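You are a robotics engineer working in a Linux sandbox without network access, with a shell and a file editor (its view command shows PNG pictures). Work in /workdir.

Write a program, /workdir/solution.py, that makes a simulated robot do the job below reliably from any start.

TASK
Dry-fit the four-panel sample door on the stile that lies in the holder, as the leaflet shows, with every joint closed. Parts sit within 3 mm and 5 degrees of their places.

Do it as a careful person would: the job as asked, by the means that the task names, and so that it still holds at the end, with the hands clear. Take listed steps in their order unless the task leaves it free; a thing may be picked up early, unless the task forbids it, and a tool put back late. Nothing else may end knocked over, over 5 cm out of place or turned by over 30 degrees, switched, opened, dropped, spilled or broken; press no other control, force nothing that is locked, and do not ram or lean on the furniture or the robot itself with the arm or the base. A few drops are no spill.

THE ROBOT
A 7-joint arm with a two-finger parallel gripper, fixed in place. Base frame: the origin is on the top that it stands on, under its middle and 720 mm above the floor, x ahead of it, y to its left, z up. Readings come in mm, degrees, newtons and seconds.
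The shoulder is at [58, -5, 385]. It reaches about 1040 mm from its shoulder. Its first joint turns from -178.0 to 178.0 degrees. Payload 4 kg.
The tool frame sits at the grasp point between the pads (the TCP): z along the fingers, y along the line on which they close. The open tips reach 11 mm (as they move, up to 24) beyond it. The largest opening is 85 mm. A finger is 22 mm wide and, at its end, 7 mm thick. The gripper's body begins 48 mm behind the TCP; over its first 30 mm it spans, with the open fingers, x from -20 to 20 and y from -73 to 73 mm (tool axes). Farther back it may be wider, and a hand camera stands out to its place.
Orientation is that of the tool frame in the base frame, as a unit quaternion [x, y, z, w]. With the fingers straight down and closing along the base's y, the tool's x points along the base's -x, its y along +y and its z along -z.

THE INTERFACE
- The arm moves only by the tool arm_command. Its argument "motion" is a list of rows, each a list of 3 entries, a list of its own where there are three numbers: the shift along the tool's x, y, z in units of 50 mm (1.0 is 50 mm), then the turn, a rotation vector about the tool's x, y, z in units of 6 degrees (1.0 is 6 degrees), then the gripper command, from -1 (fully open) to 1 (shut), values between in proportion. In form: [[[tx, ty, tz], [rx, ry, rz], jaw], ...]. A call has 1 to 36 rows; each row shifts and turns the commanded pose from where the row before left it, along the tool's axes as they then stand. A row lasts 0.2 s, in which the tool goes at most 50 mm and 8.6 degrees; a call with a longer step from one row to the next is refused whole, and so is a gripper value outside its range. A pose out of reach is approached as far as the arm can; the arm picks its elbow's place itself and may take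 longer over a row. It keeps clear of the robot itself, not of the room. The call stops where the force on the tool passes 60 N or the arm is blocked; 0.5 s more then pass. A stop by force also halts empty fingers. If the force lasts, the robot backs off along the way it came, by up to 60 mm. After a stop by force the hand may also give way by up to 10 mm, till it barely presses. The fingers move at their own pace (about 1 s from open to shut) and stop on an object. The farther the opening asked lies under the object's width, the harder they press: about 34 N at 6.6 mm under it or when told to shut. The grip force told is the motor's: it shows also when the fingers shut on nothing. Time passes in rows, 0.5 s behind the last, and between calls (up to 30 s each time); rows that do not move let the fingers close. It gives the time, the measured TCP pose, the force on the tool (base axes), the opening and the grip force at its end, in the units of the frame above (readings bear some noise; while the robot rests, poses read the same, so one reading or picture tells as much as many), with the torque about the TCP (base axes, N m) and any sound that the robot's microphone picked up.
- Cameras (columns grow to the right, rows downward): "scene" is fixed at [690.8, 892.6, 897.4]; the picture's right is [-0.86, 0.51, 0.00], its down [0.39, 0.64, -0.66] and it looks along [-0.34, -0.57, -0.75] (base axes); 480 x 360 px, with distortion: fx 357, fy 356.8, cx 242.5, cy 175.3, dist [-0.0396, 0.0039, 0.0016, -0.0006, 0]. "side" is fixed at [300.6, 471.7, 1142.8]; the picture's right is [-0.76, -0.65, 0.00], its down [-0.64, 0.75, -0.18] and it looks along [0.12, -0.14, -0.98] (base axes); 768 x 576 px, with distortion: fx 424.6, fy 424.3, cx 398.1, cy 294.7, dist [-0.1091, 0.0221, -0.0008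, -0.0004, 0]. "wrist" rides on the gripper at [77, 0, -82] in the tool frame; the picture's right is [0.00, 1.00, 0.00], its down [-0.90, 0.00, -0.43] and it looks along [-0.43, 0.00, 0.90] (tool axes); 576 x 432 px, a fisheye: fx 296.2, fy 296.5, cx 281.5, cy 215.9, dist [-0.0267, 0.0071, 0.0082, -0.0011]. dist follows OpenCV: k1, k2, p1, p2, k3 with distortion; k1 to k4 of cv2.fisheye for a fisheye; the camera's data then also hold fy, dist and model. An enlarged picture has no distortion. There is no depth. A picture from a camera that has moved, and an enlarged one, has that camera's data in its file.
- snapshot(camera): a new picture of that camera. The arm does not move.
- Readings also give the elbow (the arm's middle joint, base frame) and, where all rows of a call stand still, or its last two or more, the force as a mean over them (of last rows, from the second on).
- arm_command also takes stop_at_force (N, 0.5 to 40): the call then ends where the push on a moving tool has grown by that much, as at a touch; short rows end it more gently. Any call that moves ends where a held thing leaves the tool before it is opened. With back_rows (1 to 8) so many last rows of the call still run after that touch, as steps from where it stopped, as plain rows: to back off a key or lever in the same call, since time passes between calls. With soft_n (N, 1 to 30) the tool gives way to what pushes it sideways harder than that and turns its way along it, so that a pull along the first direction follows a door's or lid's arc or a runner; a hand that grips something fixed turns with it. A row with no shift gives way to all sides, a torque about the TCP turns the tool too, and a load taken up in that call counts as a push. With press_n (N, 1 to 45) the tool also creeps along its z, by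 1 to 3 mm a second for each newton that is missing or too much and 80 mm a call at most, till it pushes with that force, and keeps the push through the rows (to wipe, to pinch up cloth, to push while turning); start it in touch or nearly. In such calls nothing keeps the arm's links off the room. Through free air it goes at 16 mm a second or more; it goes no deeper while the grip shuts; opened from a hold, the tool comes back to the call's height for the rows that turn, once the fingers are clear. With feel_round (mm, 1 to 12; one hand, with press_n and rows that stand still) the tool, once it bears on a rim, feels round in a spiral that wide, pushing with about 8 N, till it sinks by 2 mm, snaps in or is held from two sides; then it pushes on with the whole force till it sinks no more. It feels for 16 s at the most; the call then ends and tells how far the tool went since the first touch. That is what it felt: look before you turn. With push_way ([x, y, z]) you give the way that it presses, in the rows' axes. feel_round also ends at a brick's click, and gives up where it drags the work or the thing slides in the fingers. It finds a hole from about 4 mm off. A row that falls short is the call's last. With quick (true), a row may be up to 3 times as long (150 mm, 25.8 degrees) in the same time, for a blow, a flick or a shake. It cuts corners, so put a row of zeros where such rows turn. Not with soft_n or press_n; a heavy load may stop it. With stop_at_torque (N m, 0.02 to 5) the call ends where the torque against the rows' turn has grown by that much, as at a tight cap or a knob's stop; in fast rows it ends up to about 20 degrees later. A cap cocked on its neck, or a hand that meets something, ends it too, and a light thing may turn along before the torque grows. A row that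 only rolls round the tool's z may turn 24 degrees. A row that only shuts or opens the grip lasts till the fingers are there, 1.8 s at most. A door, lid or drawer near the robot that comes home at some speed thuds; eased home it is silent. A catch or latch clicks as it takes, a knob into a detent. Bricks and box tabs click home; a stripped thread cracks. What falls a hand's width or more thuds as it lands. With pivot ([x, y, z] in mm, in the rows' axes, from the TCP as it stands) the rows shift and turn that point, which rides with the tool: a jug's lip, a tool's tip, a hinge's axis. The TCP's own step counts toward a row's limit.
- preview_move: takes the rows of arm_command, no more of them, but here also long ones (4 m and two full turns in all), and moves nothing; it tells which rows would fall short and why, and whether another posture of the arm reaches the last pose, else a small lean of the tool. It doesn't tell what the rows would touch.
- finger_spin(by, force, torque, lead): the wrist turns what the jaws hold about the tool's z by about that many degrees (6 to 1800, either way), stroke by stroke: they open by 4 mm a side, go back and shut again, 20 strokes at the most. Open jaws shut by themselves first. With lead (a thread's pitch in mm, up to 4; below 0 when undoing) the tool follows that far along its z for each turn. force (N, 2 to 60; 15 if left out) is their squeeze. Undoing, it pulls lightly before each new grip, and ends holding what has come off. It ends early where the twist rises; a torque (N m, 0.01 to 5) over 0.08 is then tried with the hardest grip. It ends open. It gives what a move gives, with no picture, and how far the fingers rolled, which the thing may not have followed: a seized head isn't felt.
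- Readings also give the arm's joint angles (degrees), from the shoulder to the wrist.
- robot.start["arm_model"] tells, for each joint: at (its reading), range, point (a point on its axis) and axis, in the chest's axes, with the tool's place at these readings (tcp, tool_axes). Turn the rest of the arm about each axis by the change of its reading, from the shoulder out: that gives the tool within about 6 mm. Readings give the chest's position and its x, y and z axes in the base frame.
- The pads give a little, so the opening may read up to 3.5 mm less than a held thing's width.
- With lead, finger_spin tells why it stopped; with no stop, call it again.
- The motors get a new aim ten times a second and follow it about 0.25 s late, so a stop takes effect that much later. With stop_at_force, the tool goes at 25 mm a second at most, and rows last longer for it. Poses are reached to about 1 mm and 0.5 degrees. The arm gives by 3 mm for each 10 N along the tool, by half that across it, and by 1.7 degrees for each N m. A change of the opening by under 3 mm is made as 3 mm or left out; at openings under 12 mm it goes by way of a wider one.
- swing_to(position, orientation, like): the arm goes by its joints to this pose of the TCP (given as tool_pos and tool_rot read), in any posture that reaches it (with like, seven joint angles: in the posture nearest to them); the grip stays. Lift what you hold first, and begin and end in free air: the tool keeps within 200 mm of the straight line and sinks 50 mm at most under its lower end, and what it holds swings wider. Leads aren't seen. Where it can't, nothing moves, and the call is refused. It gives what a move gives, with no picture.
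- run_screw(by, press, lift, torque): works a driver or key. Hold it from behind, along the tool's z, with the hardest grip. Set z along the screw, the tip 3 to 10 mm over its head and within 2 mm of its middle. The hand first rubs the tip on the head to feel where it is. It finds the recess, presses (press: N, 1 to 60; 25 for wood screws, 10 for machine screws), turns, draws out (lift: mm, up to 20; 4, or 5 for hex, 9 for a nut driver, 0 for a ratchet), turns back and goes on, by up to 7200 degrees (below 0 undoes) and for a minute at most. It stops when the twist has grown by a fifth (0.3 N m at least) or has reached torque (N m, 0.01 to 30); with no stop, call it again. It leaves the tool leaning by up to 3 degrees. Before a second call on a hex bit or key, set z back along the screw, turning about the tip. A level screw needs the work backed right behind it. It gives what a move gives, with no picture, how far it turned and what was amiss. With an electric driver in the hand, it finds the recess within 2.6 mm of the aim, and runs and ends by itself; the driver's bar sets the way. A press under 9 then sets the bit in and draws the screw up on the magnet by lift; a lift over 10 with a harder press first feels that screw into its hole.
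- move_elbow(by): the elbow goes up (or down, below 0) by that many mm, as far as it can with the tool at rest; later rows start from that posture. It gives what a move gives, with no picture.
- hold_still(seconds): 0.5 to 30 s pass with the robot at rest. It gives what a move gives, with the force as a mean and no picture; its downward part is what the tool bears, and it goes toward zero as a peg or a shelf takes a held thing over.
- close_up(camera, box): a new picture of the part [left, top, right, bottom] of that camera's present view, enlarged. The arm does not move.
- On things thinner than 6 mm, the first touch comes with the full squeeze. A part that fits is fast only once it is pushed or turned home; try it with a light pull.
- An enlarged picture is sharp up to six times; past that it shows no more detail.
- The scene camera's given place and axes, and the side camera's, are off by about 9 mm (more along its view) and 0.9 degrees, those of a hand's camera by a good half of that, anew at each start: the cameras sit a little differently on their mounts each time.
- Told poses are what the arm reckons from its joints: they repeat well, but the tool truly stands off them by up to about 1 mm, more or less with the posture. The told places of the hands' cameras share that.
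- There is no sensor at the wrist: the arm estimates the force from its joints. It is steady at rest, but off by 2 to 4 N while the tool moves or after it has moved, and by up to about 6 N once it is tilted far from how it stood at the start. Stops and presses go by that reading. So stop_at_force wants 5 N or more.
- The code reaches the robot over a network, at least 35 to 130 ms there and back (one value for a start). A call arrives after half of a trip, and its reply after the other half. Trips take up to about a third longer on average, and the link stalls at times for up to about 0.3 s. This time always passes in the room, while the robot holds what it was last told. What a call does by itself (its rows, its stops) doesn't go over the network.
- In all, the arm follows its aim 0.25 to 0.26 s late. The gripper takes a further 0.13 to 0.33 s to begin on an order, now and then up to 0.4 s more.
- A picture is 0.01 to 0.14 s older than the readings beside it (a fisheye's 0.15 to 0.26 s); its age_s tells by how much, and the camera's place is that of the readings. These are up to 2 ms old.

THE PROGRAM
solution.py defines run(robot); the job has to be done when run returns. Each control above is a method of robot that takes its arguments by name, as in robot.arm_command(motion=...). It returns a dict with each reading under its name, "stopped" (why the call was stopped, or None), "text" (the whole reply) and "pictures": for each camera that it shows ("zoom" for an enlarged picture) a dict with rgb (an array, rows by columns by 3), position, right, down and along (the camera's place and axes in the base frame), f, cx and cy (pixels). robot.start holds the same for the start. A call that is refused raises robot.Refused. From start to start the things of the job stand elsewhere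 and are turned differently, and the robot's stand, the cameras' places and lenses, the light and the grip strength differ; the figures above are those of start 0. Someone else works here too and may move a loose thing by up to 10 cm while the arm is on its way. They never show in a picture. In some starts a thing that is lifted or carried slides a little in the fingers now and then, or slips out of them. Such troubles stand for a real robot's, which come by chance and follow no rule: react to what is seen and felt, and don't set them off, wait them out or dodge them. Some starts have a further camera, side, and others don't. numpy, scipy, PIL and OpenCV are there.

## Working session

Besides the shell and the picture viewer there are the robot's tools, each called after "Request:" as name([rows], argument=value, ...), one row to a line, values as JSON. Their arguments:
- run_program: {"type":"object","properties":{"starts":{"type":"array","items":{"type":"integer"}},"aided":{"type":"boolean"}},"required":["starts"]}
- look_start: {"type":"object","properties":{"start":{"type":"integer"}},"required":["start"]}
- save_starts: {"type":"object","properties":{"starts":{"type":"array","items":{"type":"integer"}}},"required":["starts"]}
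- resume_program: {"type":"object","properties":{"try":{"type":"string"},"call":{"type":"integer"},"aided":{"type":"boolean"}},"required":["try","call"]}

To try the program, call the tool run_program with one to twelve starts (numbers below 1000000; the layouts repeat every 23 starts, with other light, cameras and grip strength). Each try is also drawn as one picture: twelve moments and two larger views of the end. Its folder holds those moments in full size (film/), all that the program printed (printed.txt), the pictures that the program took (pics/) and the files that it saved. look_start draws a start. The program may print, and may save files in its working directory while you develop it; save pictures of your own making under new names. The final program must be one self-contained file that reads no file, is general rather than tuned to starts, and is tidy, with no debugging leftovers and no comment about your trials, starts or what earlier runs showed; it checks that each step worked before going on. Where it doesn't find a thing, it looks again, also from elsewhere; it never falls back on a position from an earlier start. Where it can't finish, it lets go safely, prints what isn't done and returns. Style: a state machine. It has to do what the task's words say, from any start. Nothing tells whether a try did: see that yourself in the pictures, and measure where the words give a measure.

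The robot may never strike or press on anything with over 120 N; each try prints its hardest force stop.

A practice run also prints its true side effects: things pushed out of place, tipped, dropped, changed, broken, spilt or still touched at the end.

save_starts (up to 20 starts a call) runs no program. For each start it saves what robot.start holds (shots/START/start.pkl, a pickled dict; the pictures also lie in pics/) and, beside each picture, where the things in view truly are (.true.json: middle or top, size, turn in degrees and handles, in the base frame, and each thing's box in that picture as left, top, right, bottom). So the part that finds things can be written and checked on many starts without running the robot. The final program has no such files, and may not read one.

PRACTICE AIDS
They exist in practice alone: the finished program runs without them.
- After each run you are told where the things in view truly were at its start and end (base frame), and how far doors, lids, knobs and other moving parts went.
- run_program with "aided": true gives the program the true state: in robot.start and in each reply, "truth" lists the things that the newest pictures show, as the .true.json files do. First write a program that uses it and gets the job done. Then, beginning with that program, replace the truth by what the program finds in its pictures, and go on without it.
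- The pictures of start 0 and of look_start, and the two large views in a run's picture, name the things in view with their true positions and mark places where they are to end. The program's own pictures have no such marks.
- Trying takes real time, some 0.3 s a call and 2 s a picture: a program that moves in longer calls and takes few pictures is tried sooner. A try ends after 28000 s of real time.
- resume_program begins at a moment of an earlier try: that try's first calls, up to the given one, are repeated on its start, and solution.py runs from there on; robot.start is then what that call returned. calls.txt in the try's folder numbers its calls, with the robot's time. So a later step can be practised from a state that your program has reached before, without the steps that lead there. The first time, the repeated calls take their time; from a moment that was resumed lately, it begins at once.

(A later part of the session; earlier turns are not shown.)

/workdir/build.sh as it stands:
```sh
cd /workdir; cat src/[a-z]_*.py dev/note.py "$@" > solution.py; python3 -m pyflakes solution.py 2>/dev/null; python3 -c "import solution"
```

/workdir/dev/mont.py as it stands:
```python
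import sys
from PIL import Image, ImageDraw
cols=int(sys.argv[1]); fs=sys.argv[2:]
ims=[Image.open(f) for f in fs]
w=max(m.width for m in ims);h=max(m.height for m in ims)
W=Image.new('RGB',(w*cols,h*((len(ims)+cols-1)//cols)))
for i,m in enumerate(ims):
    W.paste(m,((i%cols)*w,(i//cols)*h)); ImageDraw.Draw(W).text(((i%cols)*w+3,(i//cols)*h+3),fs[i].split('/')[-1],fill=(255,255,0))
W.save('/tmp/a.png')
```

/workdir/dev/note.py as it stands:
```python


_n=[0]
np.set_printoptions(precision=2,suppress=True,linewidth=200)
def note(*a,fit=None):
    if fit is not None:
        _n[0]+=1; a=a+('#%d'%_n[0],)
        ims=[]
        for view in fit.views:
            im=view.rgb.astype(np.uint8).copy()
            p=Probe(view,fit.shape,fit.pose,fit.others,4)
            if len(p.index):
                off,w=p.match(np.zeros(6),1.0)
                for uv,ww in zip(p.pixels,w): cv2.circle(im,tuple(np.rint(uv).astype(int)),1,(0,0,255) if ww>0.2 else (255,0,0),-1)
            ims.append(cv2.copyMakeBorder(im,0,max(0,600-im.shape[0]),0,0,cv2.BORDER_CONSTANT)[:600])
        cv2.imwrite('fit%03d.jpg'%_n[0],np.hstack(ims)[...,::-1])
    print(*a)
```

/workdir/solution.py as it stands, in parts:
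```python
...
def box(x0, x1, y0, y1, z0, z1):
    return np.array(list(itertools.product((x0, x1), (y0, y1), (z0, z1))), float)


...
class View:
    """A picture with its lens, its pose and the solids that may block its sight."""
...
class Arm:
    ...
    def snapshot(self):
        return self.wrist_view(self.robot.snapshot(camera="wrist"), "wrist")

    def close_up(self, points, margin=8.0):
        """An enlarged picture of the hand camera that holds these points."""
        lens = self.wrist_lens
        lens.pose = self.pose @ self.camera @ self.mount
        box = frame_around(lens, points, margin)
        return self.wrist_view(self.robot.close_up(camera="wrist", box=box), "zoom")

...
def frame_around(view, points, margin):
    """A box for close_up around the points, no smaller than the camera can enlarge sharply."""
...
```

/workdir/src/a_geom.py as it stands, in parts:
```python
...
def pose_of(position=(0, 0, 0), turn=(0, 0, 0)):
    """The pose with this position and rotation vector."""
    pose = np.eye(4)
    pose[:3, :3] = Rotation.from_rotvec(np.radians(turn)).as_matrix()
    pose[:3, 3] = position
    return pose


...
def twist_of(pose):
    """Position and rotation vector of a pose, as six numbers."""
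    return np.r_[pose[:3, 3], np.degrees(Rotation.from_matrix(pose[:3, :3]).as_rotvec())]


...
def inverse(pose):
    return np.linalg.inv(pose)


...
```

```bash
cd /workdir; ls runs/010_start0 | head -8; cut -c1-210 runs/010_start0/printed.txt | head -150
```

```text
calls.txt
film
film.png
fit001.jpg
fit002.jpg
fit003.jpg
fit004.jpg
fit005.jpg
== FIND_DOOR  0.0
== CALIBRATE  15.6
   fit [-5.35  4.47 -6.16 -0.11  0.05  0.1 ] sup [1. 1. 1. 1. 1. 1.] seen [ 19. 103.  91.  72.  58.  68.] score 1.0 #1
   fit [-1.49 -2.6  -7.39  0.03  0.02 -0.  ] sup [1. 1. 1. 1. 1. 1.] seen [ 14. 129.  34. 125.  14.  79.] score 1.0 #2
   fit [ 4.06 -0.9  -6.02  0.25  0.26 -0.07] sup [0.93 1.   1.   1.   1.   1.  ] seen [ 10. 134. 114.  99.  66.  74.] score 0.99 #3
   fit [ 0.62 -2.44 -7.73  0.33  0.23 -0.02] sup [1.   0.99 1.   1.   1.   0.99] seen [ 14. 135.  24. 118.  23.  89.] score 0.99 #4
   fit [-6.75  2.4  -5.48  0.17 -0.17 -0.2 ] sup [1. 1. 1. 1. 1. 1.] seen [ 14. 124. 140.  60.  90.  81.] score 1.0 #5
   fit [-2.41  7.87 -5.78 -0.25 -0.44 -0.06] sup [0.94 1.   1.   1.   1.   1.  ] seen [ 11. 133.  94. 105.  64.  74.] score 1.0 #6
mount [-6.42  2.25 -6.83  0.2   0.13  0.02] door [265.79 270.56  31.78   0.02   0.01  89.99] 1.6051744489464954
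== SURVEY  48.1
place [(0.93, array([0.96, 0.92])), (0.78, array([0.91, 0.55])), (0.7, array([0.89, 0.3 ]))]
slots [[0.67, 0.59, 0.95], [0.88, 0.74, 0.86], [0.7, 0.89, 0.49]]
place [(0.76, array([0.87, 0.74])), (0.76, array([0.87, 0.74])), (0.63, array([0.78, 0.6 ]))]
slots [[0.82, 0.51, 0.86, 0.58], [0.47, 0.8, 0.54, 0.92], [0.82, 0.51, 0.86, 0.58], [0.47, 0.8, 0.54, 0.92]]
place [(1.0, array([0.97, 1.  ])), (0.38, array([0.44, 0.37])), (0.76, array([0.17, 0.81]))]
place [(0.97, array([0.92, 0.98])), (0.65, array([0.46, 0.64])), (0.46, array([0.47, 0.43])), (0.47, array([0.48, 0.47]))]
place [(0.97, array([0.92, 0.98])), (0.65, array([0.77, 0.63])), (0.43, array([0.4 , 0.43]))]
[('wide rail (step 2)', [223.2, -101.1, 101.2, 0.4, 0.2, 91.9]), ('lock rail (step 2)', [423.9, -94.9, 101.8, 0.1, -0.1, 92.3]), ('narrow rail (step 2)', [323.9, -97.9, 101.7, 0.1, 0.2, 91.5]), ('short panel (s
== CHOOSE  61.7
== APPROACH lock rail (step 2) 61.7
plan rank 2 drop 0 room 24
   fit [-1.31  0.82  0.76  0.06 -0.09 -0.65] sup [0.92 0.83 0.72 0.73 0.87 0.94] seen [105.  76.  53.  56.  46.  37.] score 0.9 #7
== GRASP lock rail (step 2) 76.0
   fit [-0.14  0.27  0.2   0.03 -0.03  0.02] sup [0.95 0.79 0.62 0.68 0.91 0.93] seen [102.  76.  53.  57.  45.  37.] score 0.9 #8
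opening 50.0 force [ 0.65 -0.06 -0.58] off [ 0.06 -0.09  0.08  0.13  0.1  -0.  ]
   fit [-0.36 -0.08  0.21 -0.11 -0.06 -0.07] sup [0.98 0.97 0.94 0.96 0.97 0.94] seen [62. 61. 26. 30. 22. 38.] score 0.98 #9
   in hand [-0.58  0.05  0.3  -0.01  0.06 -0.03]
== CARRY lock rail (step 2) 85.6
   fit [ 0.06 -0.05 -0.25 -0.82  0.02 -0.33] sup [0.9  0.73 0.75 0.54 0.65 0.87] seen [76. 62. 38. 43. 36. 26.] score 0.81 #10
   in hand [-0.52 -0.    0.05 -0.82  0.07 -0.36]
   fit [-0.73  0.17  0.05  0.02 -0.   -0.1 ] sup [0.81 1.   1.   1.   1.   1.  ] seen [  3. 168. 176. 115. 124. 132.] score 1.0 #11
   line up [-0.94  0.52 -5.72  0.66  0.18  0.06]
   line up [-0.32  0.41 -0.53 -0.03 -0.05  0.02]
   line up [-0.02  0.01 -0.03 -0.03 -0.05  0.02]
   fit [-0.18 -0.09  0.23  0.8  -0.04  0.36] sup [0.98 0.95 0.91 0.95 0.95 0.96] seen [77. 61. 38. 41. 38. 26.] score 0.92 #12
   in hand [-0.7  -0.08  0.28 -0.03  0.03 -0.  ]
   fit [-0.59  0.09 -0.07 -0.   -0.   -0.05] sup [0.63 1.   1.   1.   1.   1.  ] seen [  3. 170. 181. 115. 126. 125.] score 1.0 #13
   line up [ 0.22 -1.32 -0.36 -0.85 -0.01 -0.29]
   line up [-0.43  0.48  0.14  0.09  0.28  0.11]
   line up [ 0.71 -0.67 -0.17 -0.15 -0.19  0.15]
   line up [ 0.61 -0.67 -0.27 -0.15 -0.19  0.15]
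   fit [ 0.22  0.22 -0.18 -0.08  0.11  0.08] sup [0.97 0.94 0.89 0.95 0.92 0.95] seen [77. 61. 37. 41. 36. 26.] score 0.92 #14
   in hand [-0.48  0.14  0.09 -0.1   0.14  0.08]
   fit [-0.55  0.2  -0.06 -0.   -0.   -0.05] sup [0.81 1.   1.   1.   1.   1.  ] seen [  3. 168. 177. 114. 123. 130.] score 1.0 #15
   line up [-1.12  0.11  0.53  0.17  0.24 -0.43]
   line up [-0.73  1.1   0.03  0.17  0.28  0.04]
   line up [ 0.21  0.1   0.43  0.05 -0.3   0.06]
== INSERT lock rail (step 2) 102.9
height -0.93 force [-0.6  0.1  4.4] None [-0.01  0.42 -0.93  0.08  0.19 -0.08]
== RELEASE lock rail (step 2) 105.0
== INSPECT lock rail (step 2) 109.6
   fit [-0.55  0.53 -0.62  0.14 -0.15 -0.12] sup [0.97 0.8  0.76 0.72 0.96 0.96] seen [151.  57.  58.  49.  53.  84.] score 0.92 #16
== CHOOSE lock rail (step 2) 112.7
== APPROACH narrow rail (step 2) 112.7
plan rank 0 drop 0 room 21
   fit [-2.01  0.97  0.7  -0.23 -0.2   0.28] sup [0.92 0.8  0.59 0.73 0.85 0.93] seen [121.  58.  39.  46.  47.  62.] score 0.88 #17
== GRASP narrow rail (step 2) 117.2
   fit [-0.15  0.17  0.41  0.01 -0.01 -0.07] sup [0.97 0.77 0.47 0.66 0.92 0.96] seen [117.  59.  39.  44.  45.  66.] score 0.89 #18
opening 39.9 force [0.32 0.93 1.1 ] off [ 0.03 -0.77  0.72  0.29  0.01 -0.34]
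   fit [ 0.09  0.02  0.25 -0.1  -0.05  0.11] sup [0.99 1.   1.   1.   0.97 1.  ] seen [73. 37. 19. 31. 23. 64.] score 0.99 #19
   in hand [-1.1  -0.28  0.91 -0.09  0.37 -0.06]
== CARRY narrow rail (step 2) 126.3
   fit [ 0.6   0.18 -4.28  1.03 -0.3  -0.23] sup [0.94 0.93 0.91 0.94 0.84 0.95] seen [78. 41. 35. 29. 39. 39.] score 0.94 #20
   in hand [-0.53 -0.11 -3.38  0.94  0.07 -0.29]
   fit [-0.96  0.17 -0.06  0.    0.   -0.04] sup [1. 1. 1. 1. 1. 1.] seen [ 29.  96. 111.  63.  56.  50.] score 1.0 #21
   line up [-3.97 -1.44 -2.64 -1.16  0.62  0.29]
   line up [ 0.01  0.71 -0.5   0.12 -0.1  -0.12]
   line up [ 0.61  0.21  0.2   0.12 -0.1  -0.12]
   line up [ 0.61  0.21  0.2   0.12 -0.1  -0.12]
   fit [-0.07  0.13 -0.13  0.04  0.08  0.12] sup [0.93 0.95 0.95 0.96 0.85 0.94] seen [81. 42. 34. 29. 41. 41.] score 0.94 #22
   in hand [-0.6   0.02 -3.51  0.98  0.15 -0.17]
   fit [-0.79  0.25 -0.03  0.    0.   -0.02] sup [1. 1. 1. 1. 1. 1.] seen [ 28.  98. 112.  64.  57.  51.] score 1.0 #23
   line up [-0.72 -0.85 -0.42 -0.51  0.16  0.33]
   line up [-0.3   0.22  0.07  0.21  0.29 -0.22]
   line up [ 0.38  0.34  0.27  0.08 -0.18  0.25]
   line up [-0.19 -0.15 -0.03  0.08 -0.15 -0.33]
   fit [-0.44  0.19  0.12  0.15 -0.04  0.13] sup [0.94 0.93 0.89 0.94 0.86 0.92] seen [83. 42. 33. 29. 41. 41.] score 0.93 #24
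   in hand [-1.04  0.21 -3.39  1.14  0.11 -0.04]
   fit [-1.21  0.32  0.01  0.01  0.   -0.02] sup [1. 1. 1. 1. 1. 1.] seen [ 28.  94. 107.  63.  54.  49.] score 1.0 #25
   line up [-0.23 -0.52 -0.12 -0.07 -0.12 -0.46]
   line up [ 0.34  0.57 -0.02 -0.07 -0.14  0.12]
   line up [-0.44 -0.56  0.09  0.07  0.33  0.11]
   line up [ 0.12 -1.04 -0.21 -0.18 -0.17  0.23]
== INSERT narrow rail (step 2) 149.0
height -0.89 force [-1.3 -0.7  5.4] None [ 0.28  0.21 -0.89  0.07 -0.22  0.38]
== RELEASE narrow rail (step 2) 151.2
== INSPECT narrow rail (step 2) 155.5
   fit [ 1.12 -0.46 -0.07  0.05  0.06 -0.01] sup [0.98 0.89 0.87 0.84 0.98 0.97] seen [152.  40.  41.  34.  53. 117.] score 0.96 #26
== CHOOSE narrow rail (step 2) 164.4
== APPROACH wide rail (step 2) 164.4
plan rank 0 drop 0 room 25
   fit [-1.91  0.38  1.56 -0.42  0.02 -0.34] sup [0.97 0.95 0.91 0.92 0.94 0.95] seen [118.  93.  64.  76.  47.  33.] score 0.97 #27
== GRASP wide rail (step 2) 172.3
   fit [-0.01 -0.29  0.49 -0.06 -0.03  0.09] sup [0.97 0.94 0.87 0.9  0.94 0.95] seen [116.  94.  63.  72.  45.  33.] score 0.96 #28
opening 60.1 force [-0.65  0.62  0.24] off [-0.14 -0.92  1.34  0.41  0.25 -0.19]
   fit [ 0.8   0.15  0.01 -0.09 -0.21 -0.19] sup [1.   1.   1.   1.   0.99 1.  ] seen [72. 62. 23. 48. 23. 19.] score 1.0 #29
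   in hand [-0.56 -0.35  1.13  0.16  0.24 -0.17]
== CARRY wide rail (step 2) 181.3
   fit [-0.48  0.45 -0.01 -0.08 -0.01 -0.11] sup [0.98 0.98 0.97 0.99 0.93 0.97] seen [89. 76. 42. 53. 42. 21.] score 0.98 #30
   in hand [-1.04  0.1   1.12  0.09  0.23 -0.28]
   fit [-0.82 -0.08  0.07  0.02  0.   -0.17] sup [1. 1. 1. 1. 1. 1.] seen [ 22. 119. 135.  82.  59.  54.] score 1.0 #31
   line up [-1.06  1.57 -5.07  0.29  0.18 -0.15]
   line up [-0.49  0.09 -0.08 -0.07  0.24  0.1 ]
   line up [ 0.37 -0.39  0.21 -0.29 -0.12  0.13]
   line up [ 0.27  0.54 -0.18  0.29 -0.01  0.16]
   fit [ 0.37 -0.38 -0.29 -0.02 -0.12 -0.06] sup [0.97 0.97 0.96 0.97 0.92 0.93] seen [91. 78. 42. 53. 43. 22.] score 0.96 #32
   in hand [-0.68 -0.28  0.83  0.06  0.11 -0.35]
   fit [-0.6  -0.49  0.04  0.03 -0.   -0.18] sup [1. 1. 1. 1. 1. 1.] seen [ 31. 122. 137.  82.  60.  56.] score 1.0 #33
   line up [-1.   -0.57  0.37 -0.03  0.38 -0.43]
   line up [-0.42  0.38 -0.34  0.22 -0.25  0.24]
   line up [ 0.52 -0.25  0.26 -0.26 -0.01  0.18]
   line up [ 0.52 -0.15  0.16 -0.26 -0.01  0.18]
   fit [-0.4  -0.35  0.12 -0.07  0.05  0.09] sup [0.96 0.96 0.95 0.96 0.91 0.9 ] seen [91. 78. 41. 53. 43. 22.] score 0.97 #34
   in hand [-1.07 -0.63  0.94 -0.01  0.16 -0.25]
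   fit [-0.87 -0.72  0.    0.01  0.   -0.16] sup [1. 1. 1. 1. 1. 1.] seen [ 21. 117. 132.  80.  58.  53.] score 1.0 #35
   line up [-0.96  0.47 -0.47  0.38  0.06 -0.34]
   line up [ 0.59  0.31  0.23  0.02  0.   -0.12]
   line up [ 0.59  0.41  0.23  0.02  0.   -0.12]
   line up [-0.91 -0.29 -0.27  0.02  0.   -0.12]
== INSERT wide rail (step 2) 202.1
height -0.74 force [-0.5 -1.1  5.3] None [-0.29  0.44 -0.74  0.09 -0.11 -0.38]
== RELEASE wide rail (step 2) 204.3
== INSPECT wide rail (step 2) 208.8
   fit [-0.29  0.57 -0.5   0.25 -0.12 -0.26] sup [0.97 0.8  0.76 0.73 0.96 0.94] seen [150.  63.  65.  57.  53.  53.] score 0.92 #36
== CHOOSE wide rail (step 2) 211.5
== APPROACH short panel (step 3) 211.5
plan rank 0 drop 21 room 15
   fit [-1.37  0.38  0.18  1.43 -0.03  0.14] sup [1.   0.87 0.95 0.8  0.99 0.84] seen [  6. 208.   7. 139.   4.  64.] score 0.88 #37
== GRASP short panel (step 3) 217.8
   fit [ 0.2  -0.36 -0.26  0.12  0.03 -0.03] sup [0.91 0.95 0.95 0.93 0.92 0.88] seen [  5. 192.  28. 127.   3.  57.] score 0.95 #38
opening 16.0 force [ 0.16 -0.46  0.84] off [ 0.64  0.12 -0.72 -0.14  0.14  0.05]
   fit [ 0.37 -1.21  2.45  1.09  0.4  -0.  ] sup [0.8  0.86 0.84 0.9  0.81 0.85] seen [ 5. 81. 26. 65.  3. 34.] score 0.85 #39
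   in hand [-0.11 -1.08  1.64  1.21  0.53  0.09]
== CARRY short panel (step 3) 227.7
   fit [-0.9   0.55 -1.42  0.2  -0.07  0.15] sup [0.95 0.89 0.94 0.87 0.95 0.87] seen [ 5. 81. 28. 65.  3. 33.] score 0.91 #40
   in hand [-1.03 -0.5   0.24  1.41  0.46  0.23]
   fit [ 0.71  0.28 -0.67 -0.19 -0.02  0.01] sup [0.89 0.82 0.81 0.79 0.84 0.88] seen [54. 77. 63. 61. 29. 29.] score 0.87 #41
   fit [-0.  0.  0. -0.  0. -0.] sup [0. 0. 0. 0. 0. 0.] seen [0. 0. 0. 0. 0. 0.] score 0.0 #42
   rail tops [[0.23, 0.77, -170.0]]
   line up [ 0.4   0.42 -3.52 -0.08 -0.26  0.1 ]
   line up [ 0.89  0.13 -0.01 -0.08 -0.26  0.1 ]
   line up [-0.34 -0.6   0.3   0.23  0.23  0.22]
   line up [-0.2   0.83  0.21 -0.1  -0.18 -0.39]
== INSERT short panel (step 3) 245.8
height 31.03 force [-0.9  2.7 -1.8] stopped in row 33: the force on the tool changed by as much as was asked; the commanded pose now lies on the row's line, as far along as the tool got [-4.34 -0.18 31.03  0.2 
== CARRY short panel (step 3) 259.7
   fit [-4.4  -0.27  2.22 -0.46  1.27  0.49] sup [0.34 0.5  0.43 0.51 0.36 0.59] seen [ 4. 74. 16. 59.  3. 33.] score 0.48 #43
   in hand [-5.41 -0.84  2.5   0.95  1.72  0.74]
   fit [-0.31 -0.07 -0.86 -0.25 -0.06  0.18] sup [0.9  0.89 0.89 0.85 0.85 0.93] seen [54. 95. 82. 70. 29. 34.] score 0.91 #44
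   fit [-0.  0.  0. -0.  0. -0.] sup [0. 0. 0. 0. 0. 0.] seen [0. 0. 0. 0. 0. 0.] score 0.0 #45
```

View /workdir/runs/010_start0/film.png

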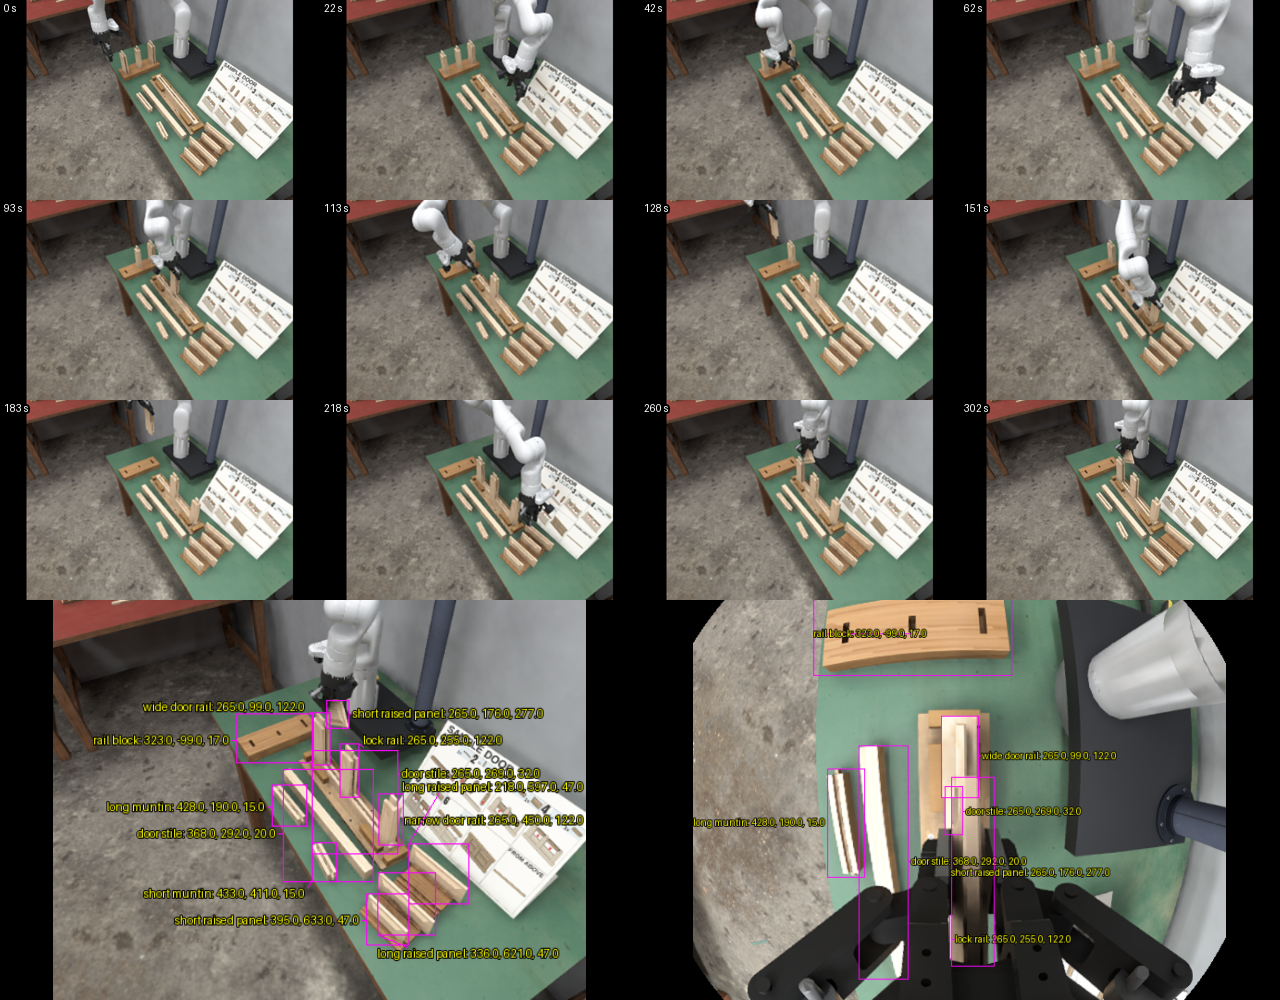

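```bash
cd /workdir; awk '$0 ~ /t ?=? ?2[45][0-9]/ || NR>140 && NR<160' runs/010_start0/calls.txt | cut -c1-160 | head -30; python3 dev/mont.py 3 runs/010_start0/fit0{37,38,39,40,41,43}.jpg
```

```text
141 242.4 s arm_command
142 243.5 s arm_command
143 244.7 s arm_command
144 245.8 s arm_command
145 252.9 s arm_command
146 259.7 s arm_command
147 260.4 s arm_command
148 262.0 s arm_command
149 262.0 s close_up
150 262.1 s close_up
151 262.3 s close_up
152 263.6 s arm_command
153 264.8 s arm_command
154 265.9 s arm_command
155 267.1 s arm_command
156 268.3 s arm_command
157 272.4 s arm_command
158 276.4 s arm_command
159 277.1 s arm_command
```

View /tmp/a.png

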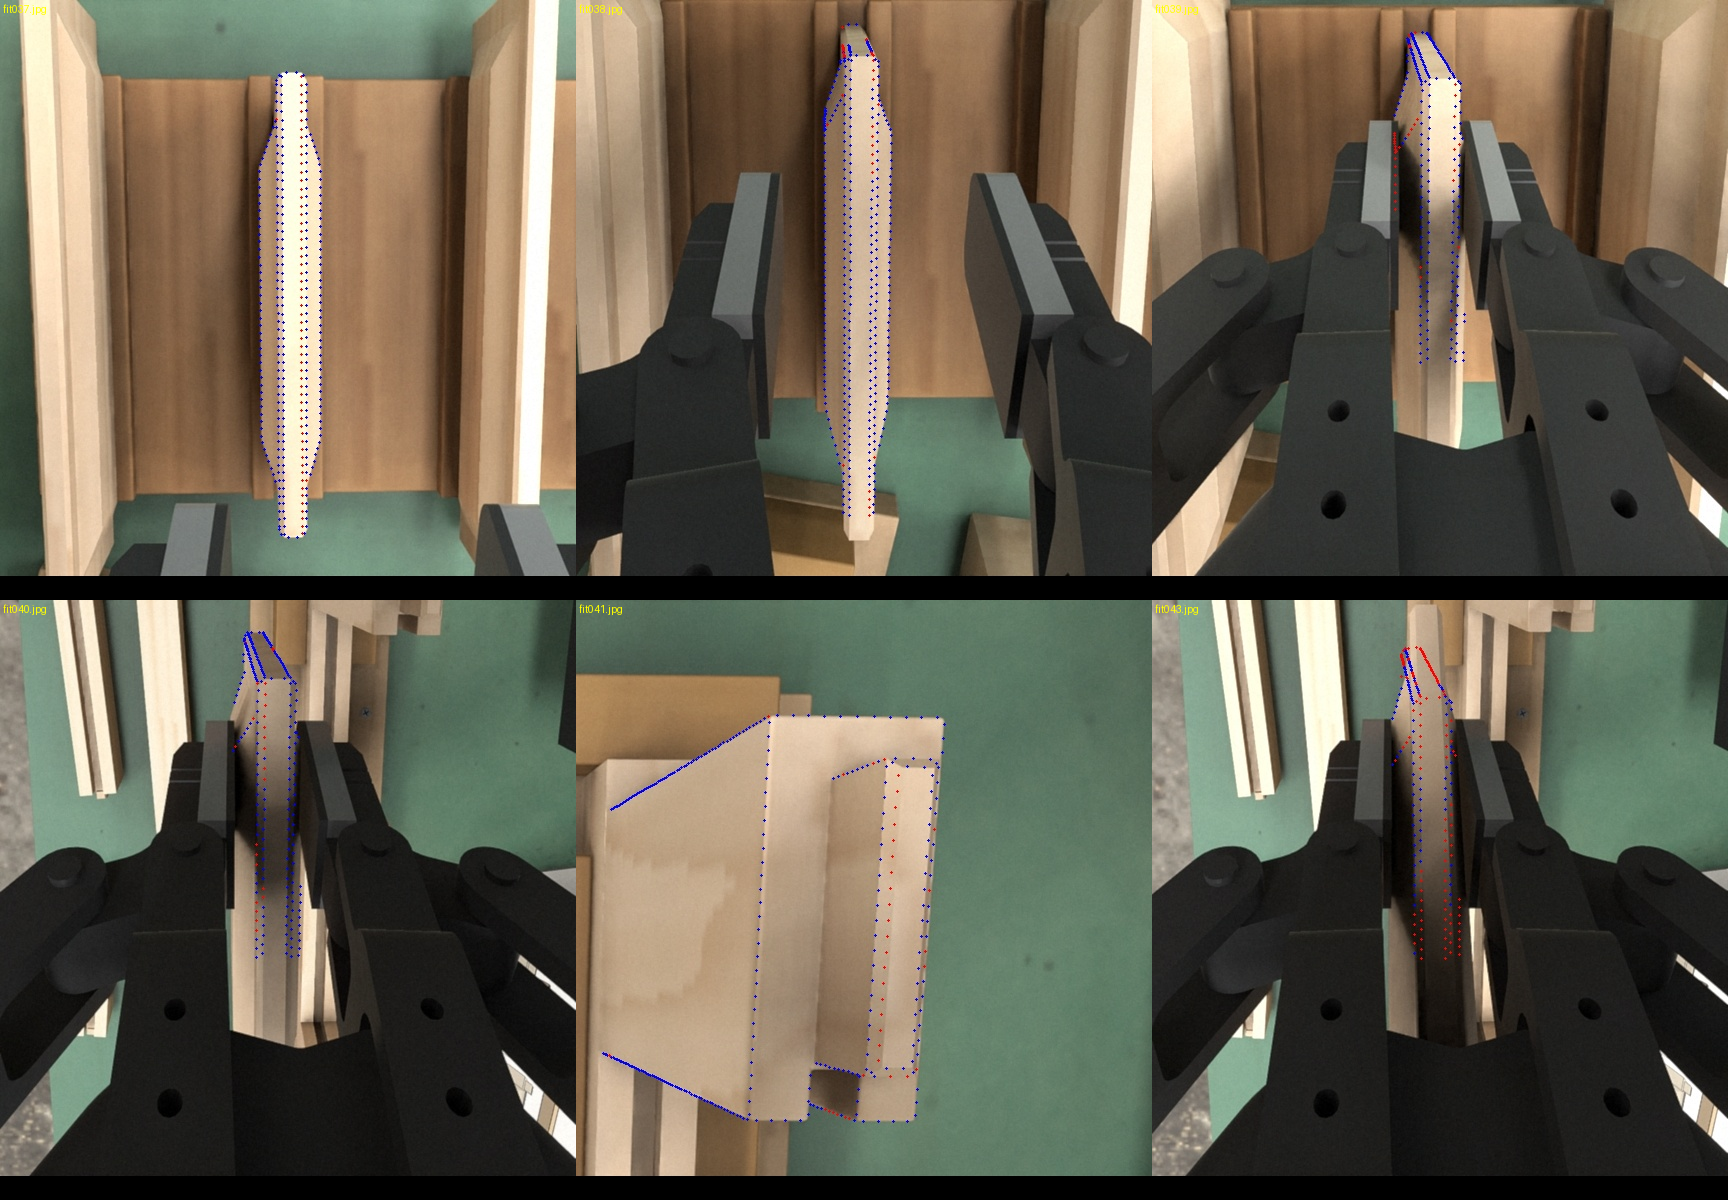

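```bash
cd /workdir; cp solution.py /tmp/job1.py; cat > /tmp/main.py <<'E'
def run(robot):
    print(robot.start['text'][:900])
    st=robot.start
    p=np.array(st['tool_pos'])
    for cam in ('scene','side'):
        v=View(robot.snapshot(camera=cam)['pictures'][cam])
        robot.close_up(camera=cam,box=frame_around(v,p+box(-20,20,-100,100,-50,110),2))
    robot.snapshot(camera='wrist')
E
sh build.sh /tmp/main.py
```

```text
(no output)
```

Request:
resume_program(try="010_start0", call=145)

```text
start 0: the program ran to its end; ended at 253 s after 5 calls; force stops 0; side effects: pd panel short1 is still touched; picture: runs/011_start0/film.png
truly, at the start (base frame, mm): door stile middle [368.0, 292.0, 20.0], turned 93.0 degrees; wide door rail middle [223.0, -103.0, 104.0], turned 92.0 degrees; lock rail middle [423.0, -96.0, 104.0], turned 92.0 degrees; narrow door rail middle [323.0, -99.0, 104.0], turned 92.0 degrees; short raised panel middle [395.0, 632.0, 47.0], turned 101.0 degrees; short raised panel middle [277.0, 609.0, 47.0], turned 101.0 degrees; short muntin middle [433.0, 411.0, 15.0], turned 85.0 degrees; long raised panel middle [336.0, 621.0, 47.0], turned 101.0 degrees; long raised panel middle [218.0, 597.0, 47.0], turned 101.0 degrees; long muntin middle [428.0, 190.0, 15.0], turned 95.0 degrees; door stile middle [265.0, 270.0, 32.0], turned 90.0 degrees; rail block middle [323.0, -99.0, 17.0], turned 92.0 degrees
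truly, at the end (base frame, mm): door stile middle [368.0, 292.0, 20.0], turned 93.0 degrees; wide door rail middle [266.0, 94.0, 124.0], turned 90.0 degrees; lock rail middle [266.0, 265.0, 125.0], turned 90.0 degrees; narrow door rail middle [266.0, 450.0, 122.0], turned 90.0 degrees; short raised panel middle [395.0, 633.0, 47.0], turned 101.0 degrees; short raised panel middle [266.0, 183.0, 131.0], turned -91.0 degrees; short muntin middle [433.0, 411.0, 15.0], turned 85.0 degrees; long raised panel middle [336.0, 621.0, 47.0], turned 101.0 degrees; long raised panel middle [218.0, 597.0, 47.0], turned 101.0 degrees; long muntin middle [428.0, 190.0, 15.0], turned 95.0 degrees; door stile middle [265.0, 269.0, 32.0], turned 90.0 degrees; rail block middle [323.0, -99.0, 17.0], turned 92.0 degrees
t: 252.9
tool_pos: [266.1, 158.9, 135.9]
tool_rot: [0.702, -0.7, 0.083, 0.098]
wrist_force: [-0.9, 2.7, -1.8]
torque: [-0.02, 0.14, 0.09]
gripper_width: 16.0
grasp_force: 33.9
joint angles: [47.7, 33.2, -0.3, 130.5, 18.6, 29.5, -155.1]
elbow: [219.1, 166.8, 737.1]
joints allow a turn about the tool's z of: [120.0, -360.0]
chest position: [-0.0, 0.1, 384.9]
chest axes: [[1.0, 0.0, 0.0], [0.0, 1.0, 0.0], [0.0, 0.0, 1.0]]
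stopped in row 33: the force on the tool changed by as much as was asked; the commanded pose now lies on the row's line, as far along as the tool got
```

```bash
cd /workdir; ls runs/011_start0/pics; python3 dev/mont.py 3 runs/011_start0/pics/*zoom.png $(ls runs/011_start0/pics/*wrist.png | tail -1)
```

```text
175_scene.json
175_scene.png
176_zoom.json
176_zoom.png
177_side.json
177_side.png
178_zoom.json
178_zoom.png
179_wrist.json
179_wrist.png
```

View /tmp/a.png

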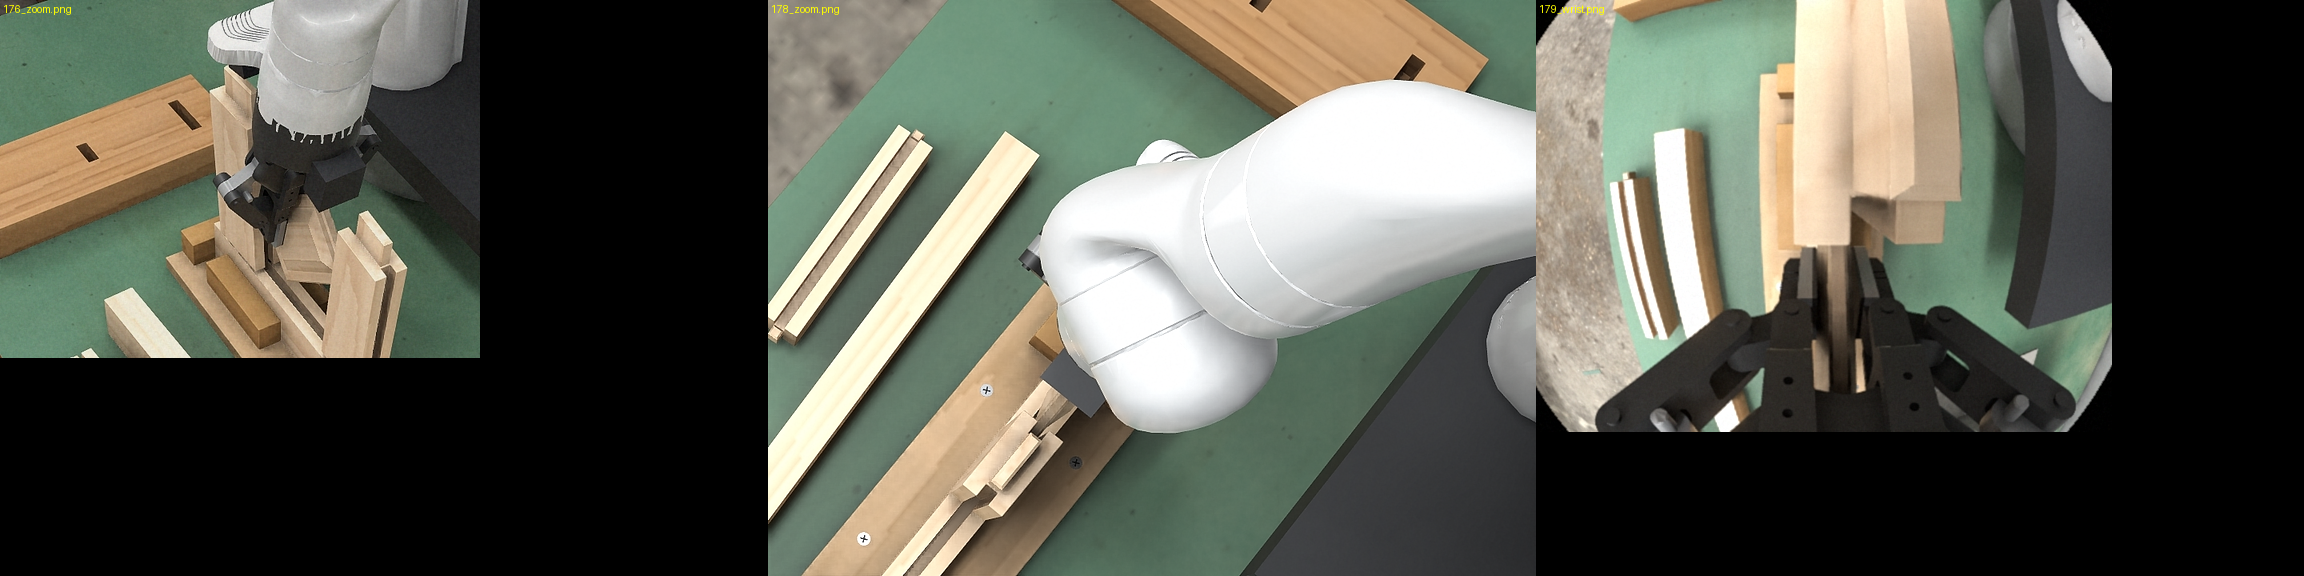

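```bash
cd /workdir; cat > /tmp/main.py <<'E'
def run(robot):
    st=robot.start
    def P(r): return pose_of(r['tool_pos'],np.degrees(Rotation.from_quat(r['tool_rot']).as_rotvec()))
    T0=P(st); R=T0[:3,:3]
    v=View(robot.snapshot(camera='scene')['pictures']['scene'])
    bx=frame_around(v,np.array([[265,235,205.]]),2)
    print(st['tool_pos'],st['wrist_force'],st['torque'])
    for k in range(14):
        dz=-3.0
        r=robot.arm_command(motion=[[(R.T@[0,0,dz/50]).tolist(),[0,0,0],1],[[0,0,0],[0,0,0],1],[[0,0,0],[0,0,0],1]])
        T=P(r); print(k,(T[:3,3]-T0[:3,3]-[0,0,dz*(k+1)]).round(2),twist_of(T@inverse(T0))[3:].round(2),r['wrist_force'],r['torque'])
        if k in (0,2,5,8,9,10,11,13): robot.close_up(camera='scene',box=bx)
    print(r['text'])
E
sh build.sh /tmp/main.py
```

```text
(no output)
```

Request:
resume_program(try="010_start0", call=144)

```text
start 0: the program ran to its end; ended at 263 s after 23 calls; force stops 0; side effects: pd panel short1 is still touched; picture: runs/012_start0/film.png
truly, at the start (base frame, mm): door stile middle [368.0, 292.0, 20.0], turned 93.0 degrees; wide door rail middle [223.0, -103.0, 104.0], turned 92.0 degrees; lock rail middle [423.0, -96.0, 104.0], turned 92.0 degrees; narrow door rail middle [323.0, -99.0, 104.0], turned 92.0 degrees; short raised panel middle [395.0, 632.0, 47.0], turned 101.0 degrees; short raised panel middle [277.0, 609.0, 47.0], turned 101.0 degrees; short muntin middle [433.0, 411.0, 15.0], turned 85.0 degrees; long raised panel middle [336.0, 621.0, 47.0], turned 101.0 degrees; long raised panel middle [218.0, 597.0, 47.0], turned 101.0 degrees; long muntin middle [428.0, 190.0, 15.0], turned 95.0 degrees; door stile middle [265.0, 270.0, 32.0], turned 90.0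 degrees; rail block middle [323.0, -99.0, 17.0], turned 92.0 degrees
truly, at the end (base frame, mm): door stile middle [368.0, 292.0, 20.0], turned 93.0 degrees; wide door rail middle [265.0, 100.0, 122.0], turned 90.0 degrees; lock rail middle [265.0, 258.0, 123.0], turned 90.0 degrees; narrow door rail middle [266.0, 450.0, 122.0], turned 90.0 degrees; short raised panel middle [395.0, 633.0, 47.0], turned 101.0 degrees; short raised panel middle [266.0, 182.0, 219.0], turned -91.0 degrees; short muntin middle [433.0, 411.0, 15.0], turned 85.0 degrees; long raised panel middle [336.0, 621.0, 47.0], turned 101.0 degrees; long raised panel middle [218.0, 597.0, 47.0], turned 101.0 degrees; long muntin middle [428.0, 190.0, 15.0], turned 95.0 degrees; door stile middle [265.0, 270.0, 32.0], turned 90.0 degrees; rail block middle [323.0, -99.0, 17.0], turned 92.0 degrees
[266.0, 155.5, 283.7] [0.3, 0.0, -0.3] [0.01, -0.14, -0.15]
0 [-0.1  0.2 -0.5] [-0. -0.  0.] [0.2, 0.5, -0.6] [-0.11, -0.09, -0.17]
1 [ 0.6 -0.6 -0.4] [-0. -0.  0.] [-0.2, 0.3, -0.1] [0.01, -0.05, -0.08]
2 [ 0.7 -0.4 -0.5] [-0. -0.  0.] [-0.6, 0.7, 0.0] [0.01, -0.05, -0.05]
3 [ 0.8 -0.5 -0.6] [-0. -0.  0.] [0.0, 0.2, 0.0] [0.06, -0.06, -0.1]
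4 [ 0.4 -0.3 -0.6] [-0. -0.  0.] [0.1, -0.1, -0.4] [0.01, -0.1, -0.03]
5 [ 0.6 -0.3 -0.3] [-0. -0.  0.] [0.2, -0.1, 0.3] [0.0, 0.09, -0.01]
6 [ 0.5 -0.5 -0.6] [-0. -0.  0.] [0.5, 0.3, -0.6] [-0.21, -0.01, 0.07]
7 [ 0.6 -0.3 -0.5] [-0. -0.  0.] [0.3, 0.4, -0.8] [-0.3, -0.11, 0.09]
8 [ 0.8 -0.2 -0.4] [-0. -0.  0.] [0.5, 0.4, -1.1] [-0.29, -0.1, 0.1]
9 [ 1.3 -0.1  1.1] [ 0.24 -0.08  0.01] [0.4, -0.4, 2.3] [-0.12, -0.13, -0.09]
10 [ 0.9 -0.4  0.1] [ 0.24 -0.08  0.01] [1.3, -0.7, 2.6] [-0.06, 0.16, -0.2]
11 [ 1.  -0.1  0. ] [ 0.4  -0.08  0.01] [1.1, -1.0, 3.4] [0.07, 0.11, -0.13]
12 [0.5 0.  0.3] [ 0.24 -0.08  0.01] [0.8, -1.6, 2.7] [0.07, 0.03, -0.14]
13 [ 0.4 -0.3  0.3] [ 0.32 -0.   -0.  ] [0.5, -0.8, 2.3] [-0.07, -0.08, -0.07]
t: 262.5
tool_pos: [266.4, 155.2, 242.0]
tool_rot: [-0.699, 0.702, -0.084, -0.105]
wrist_force: [0.5, -0.8, 2.3]
mean force: [0.57, -0.86, 2.24]
torque: [-0.07, -0.08, -0.07]
gripper_width: 16.0
grasp_force: 33.6
joint angles: [36.3, 18.1, -14.0, 123.9, 16.2, 52.7, -151.8]
elbow: [168.0, 72.0, 785.0]
joints allow a turn about the tool's z of: [30.0, -360.0]
chest position: [-0.0, 0.1, 384.9]
chest axes: [[1.0, 0.0, 0.0], [0.0, 1.0, 0.0], [0.0, 0.0, 1.0]]
```

```bash
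cd /workdir; python3 dev/mont.py 4 runs/012_start0/pics/*zoom.png
```

```text
(no output)
```

View /tmp/a.png

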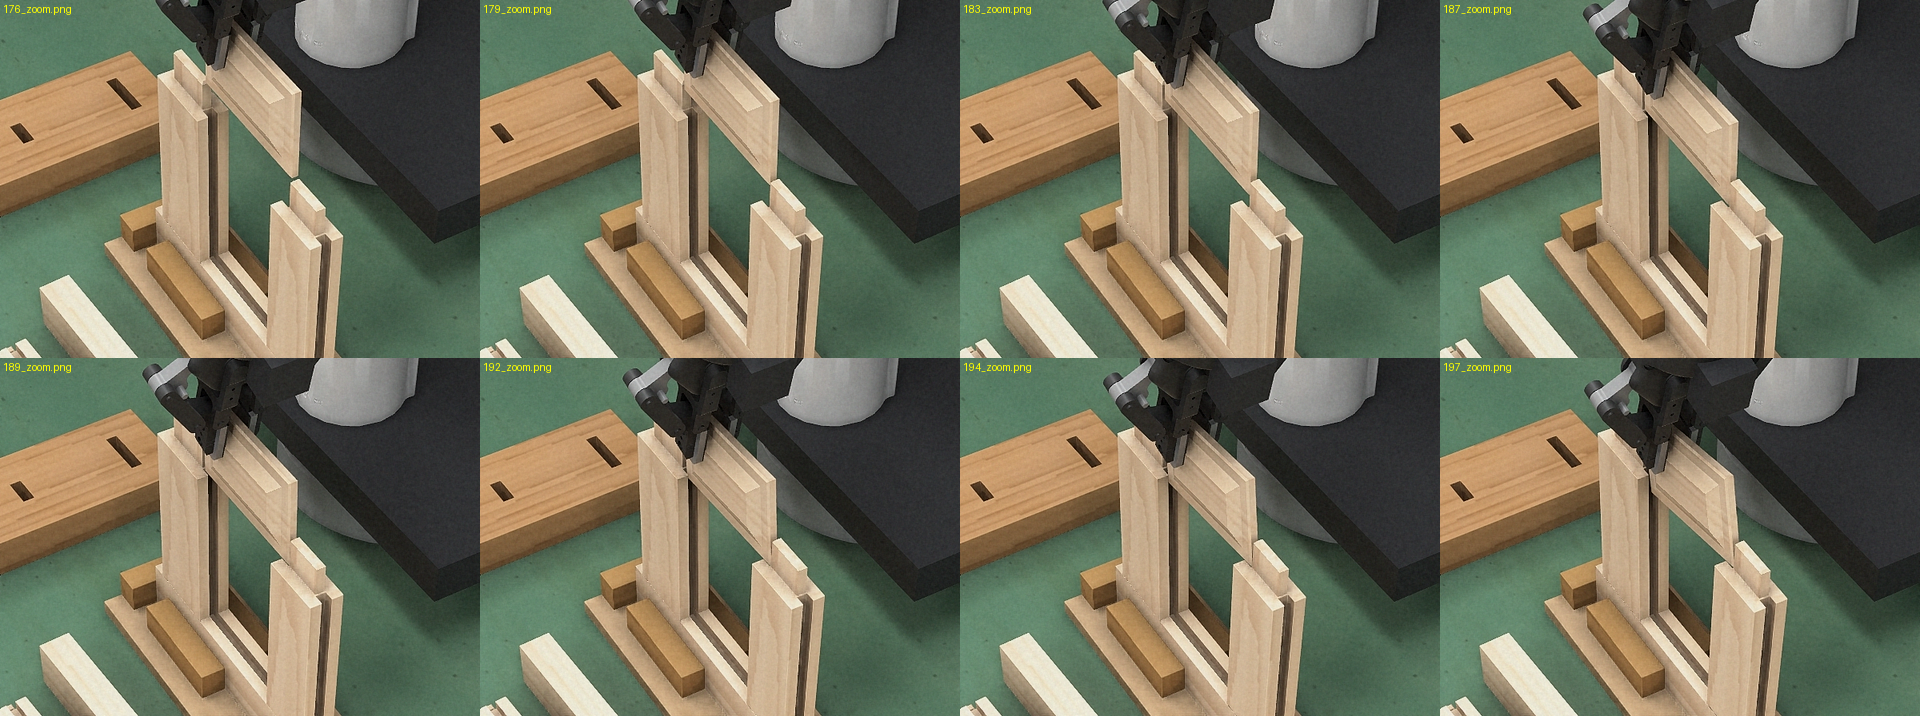

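```bash
cd /workdir; ls runs/010_start0/pics | grep png | sed -n '38,52p' | tr '\n' ' '; python3 - <<'E'
from PIL import Image
import glob
fs=sorted(glob.glob('/workdir/runs/010_start0/pics/*zoom.png'))
print(len(fs)); print([f[-12:-9] for f in fs])
E
```

```text
117_zoom.png 120_zoom.png 125_zoom.png 126_zoom.png 131_zoom.png 132_zoom.png 138_zoom.png 139_zoom.png 150_zoom.png 153_zoom.png 155_zoom.png 158_zoom.png 164_zoom.png 165_zoom.png 166_zoom.png 51
['010', '013', '016', '018', '021', '025', '040', '042', '046', '051', '052', '055', '056', '062', '063', '073', '075', '077', '081', '087', '088', '093', '094', '099', '100', '112', '114', '117', '120', '125', '126', '131', '132', '138', '139', '150', '153', '155', '158', '164', '165', '166', '178', '179', '180', '191', '192', '193', '203', '204', '205']
```

```bash
cd /workdir; python3 - <<'E'
from PIL import Image
import numpy as np
a=[Image.open(f'/workdir/runs/010_start0/pics/{n}_zoom.png').convert('RGB') for n in ('155','158','164')]
W=Image.new('RGB',(1800,900))
for i,im in enumerate(a): W.paste(im.crop((195,10,345,235)).resize((600,900),Image.BICUBIC),(600*i,0))
W.save('/tmp/a.png')
E
```

```text
(no output)
```

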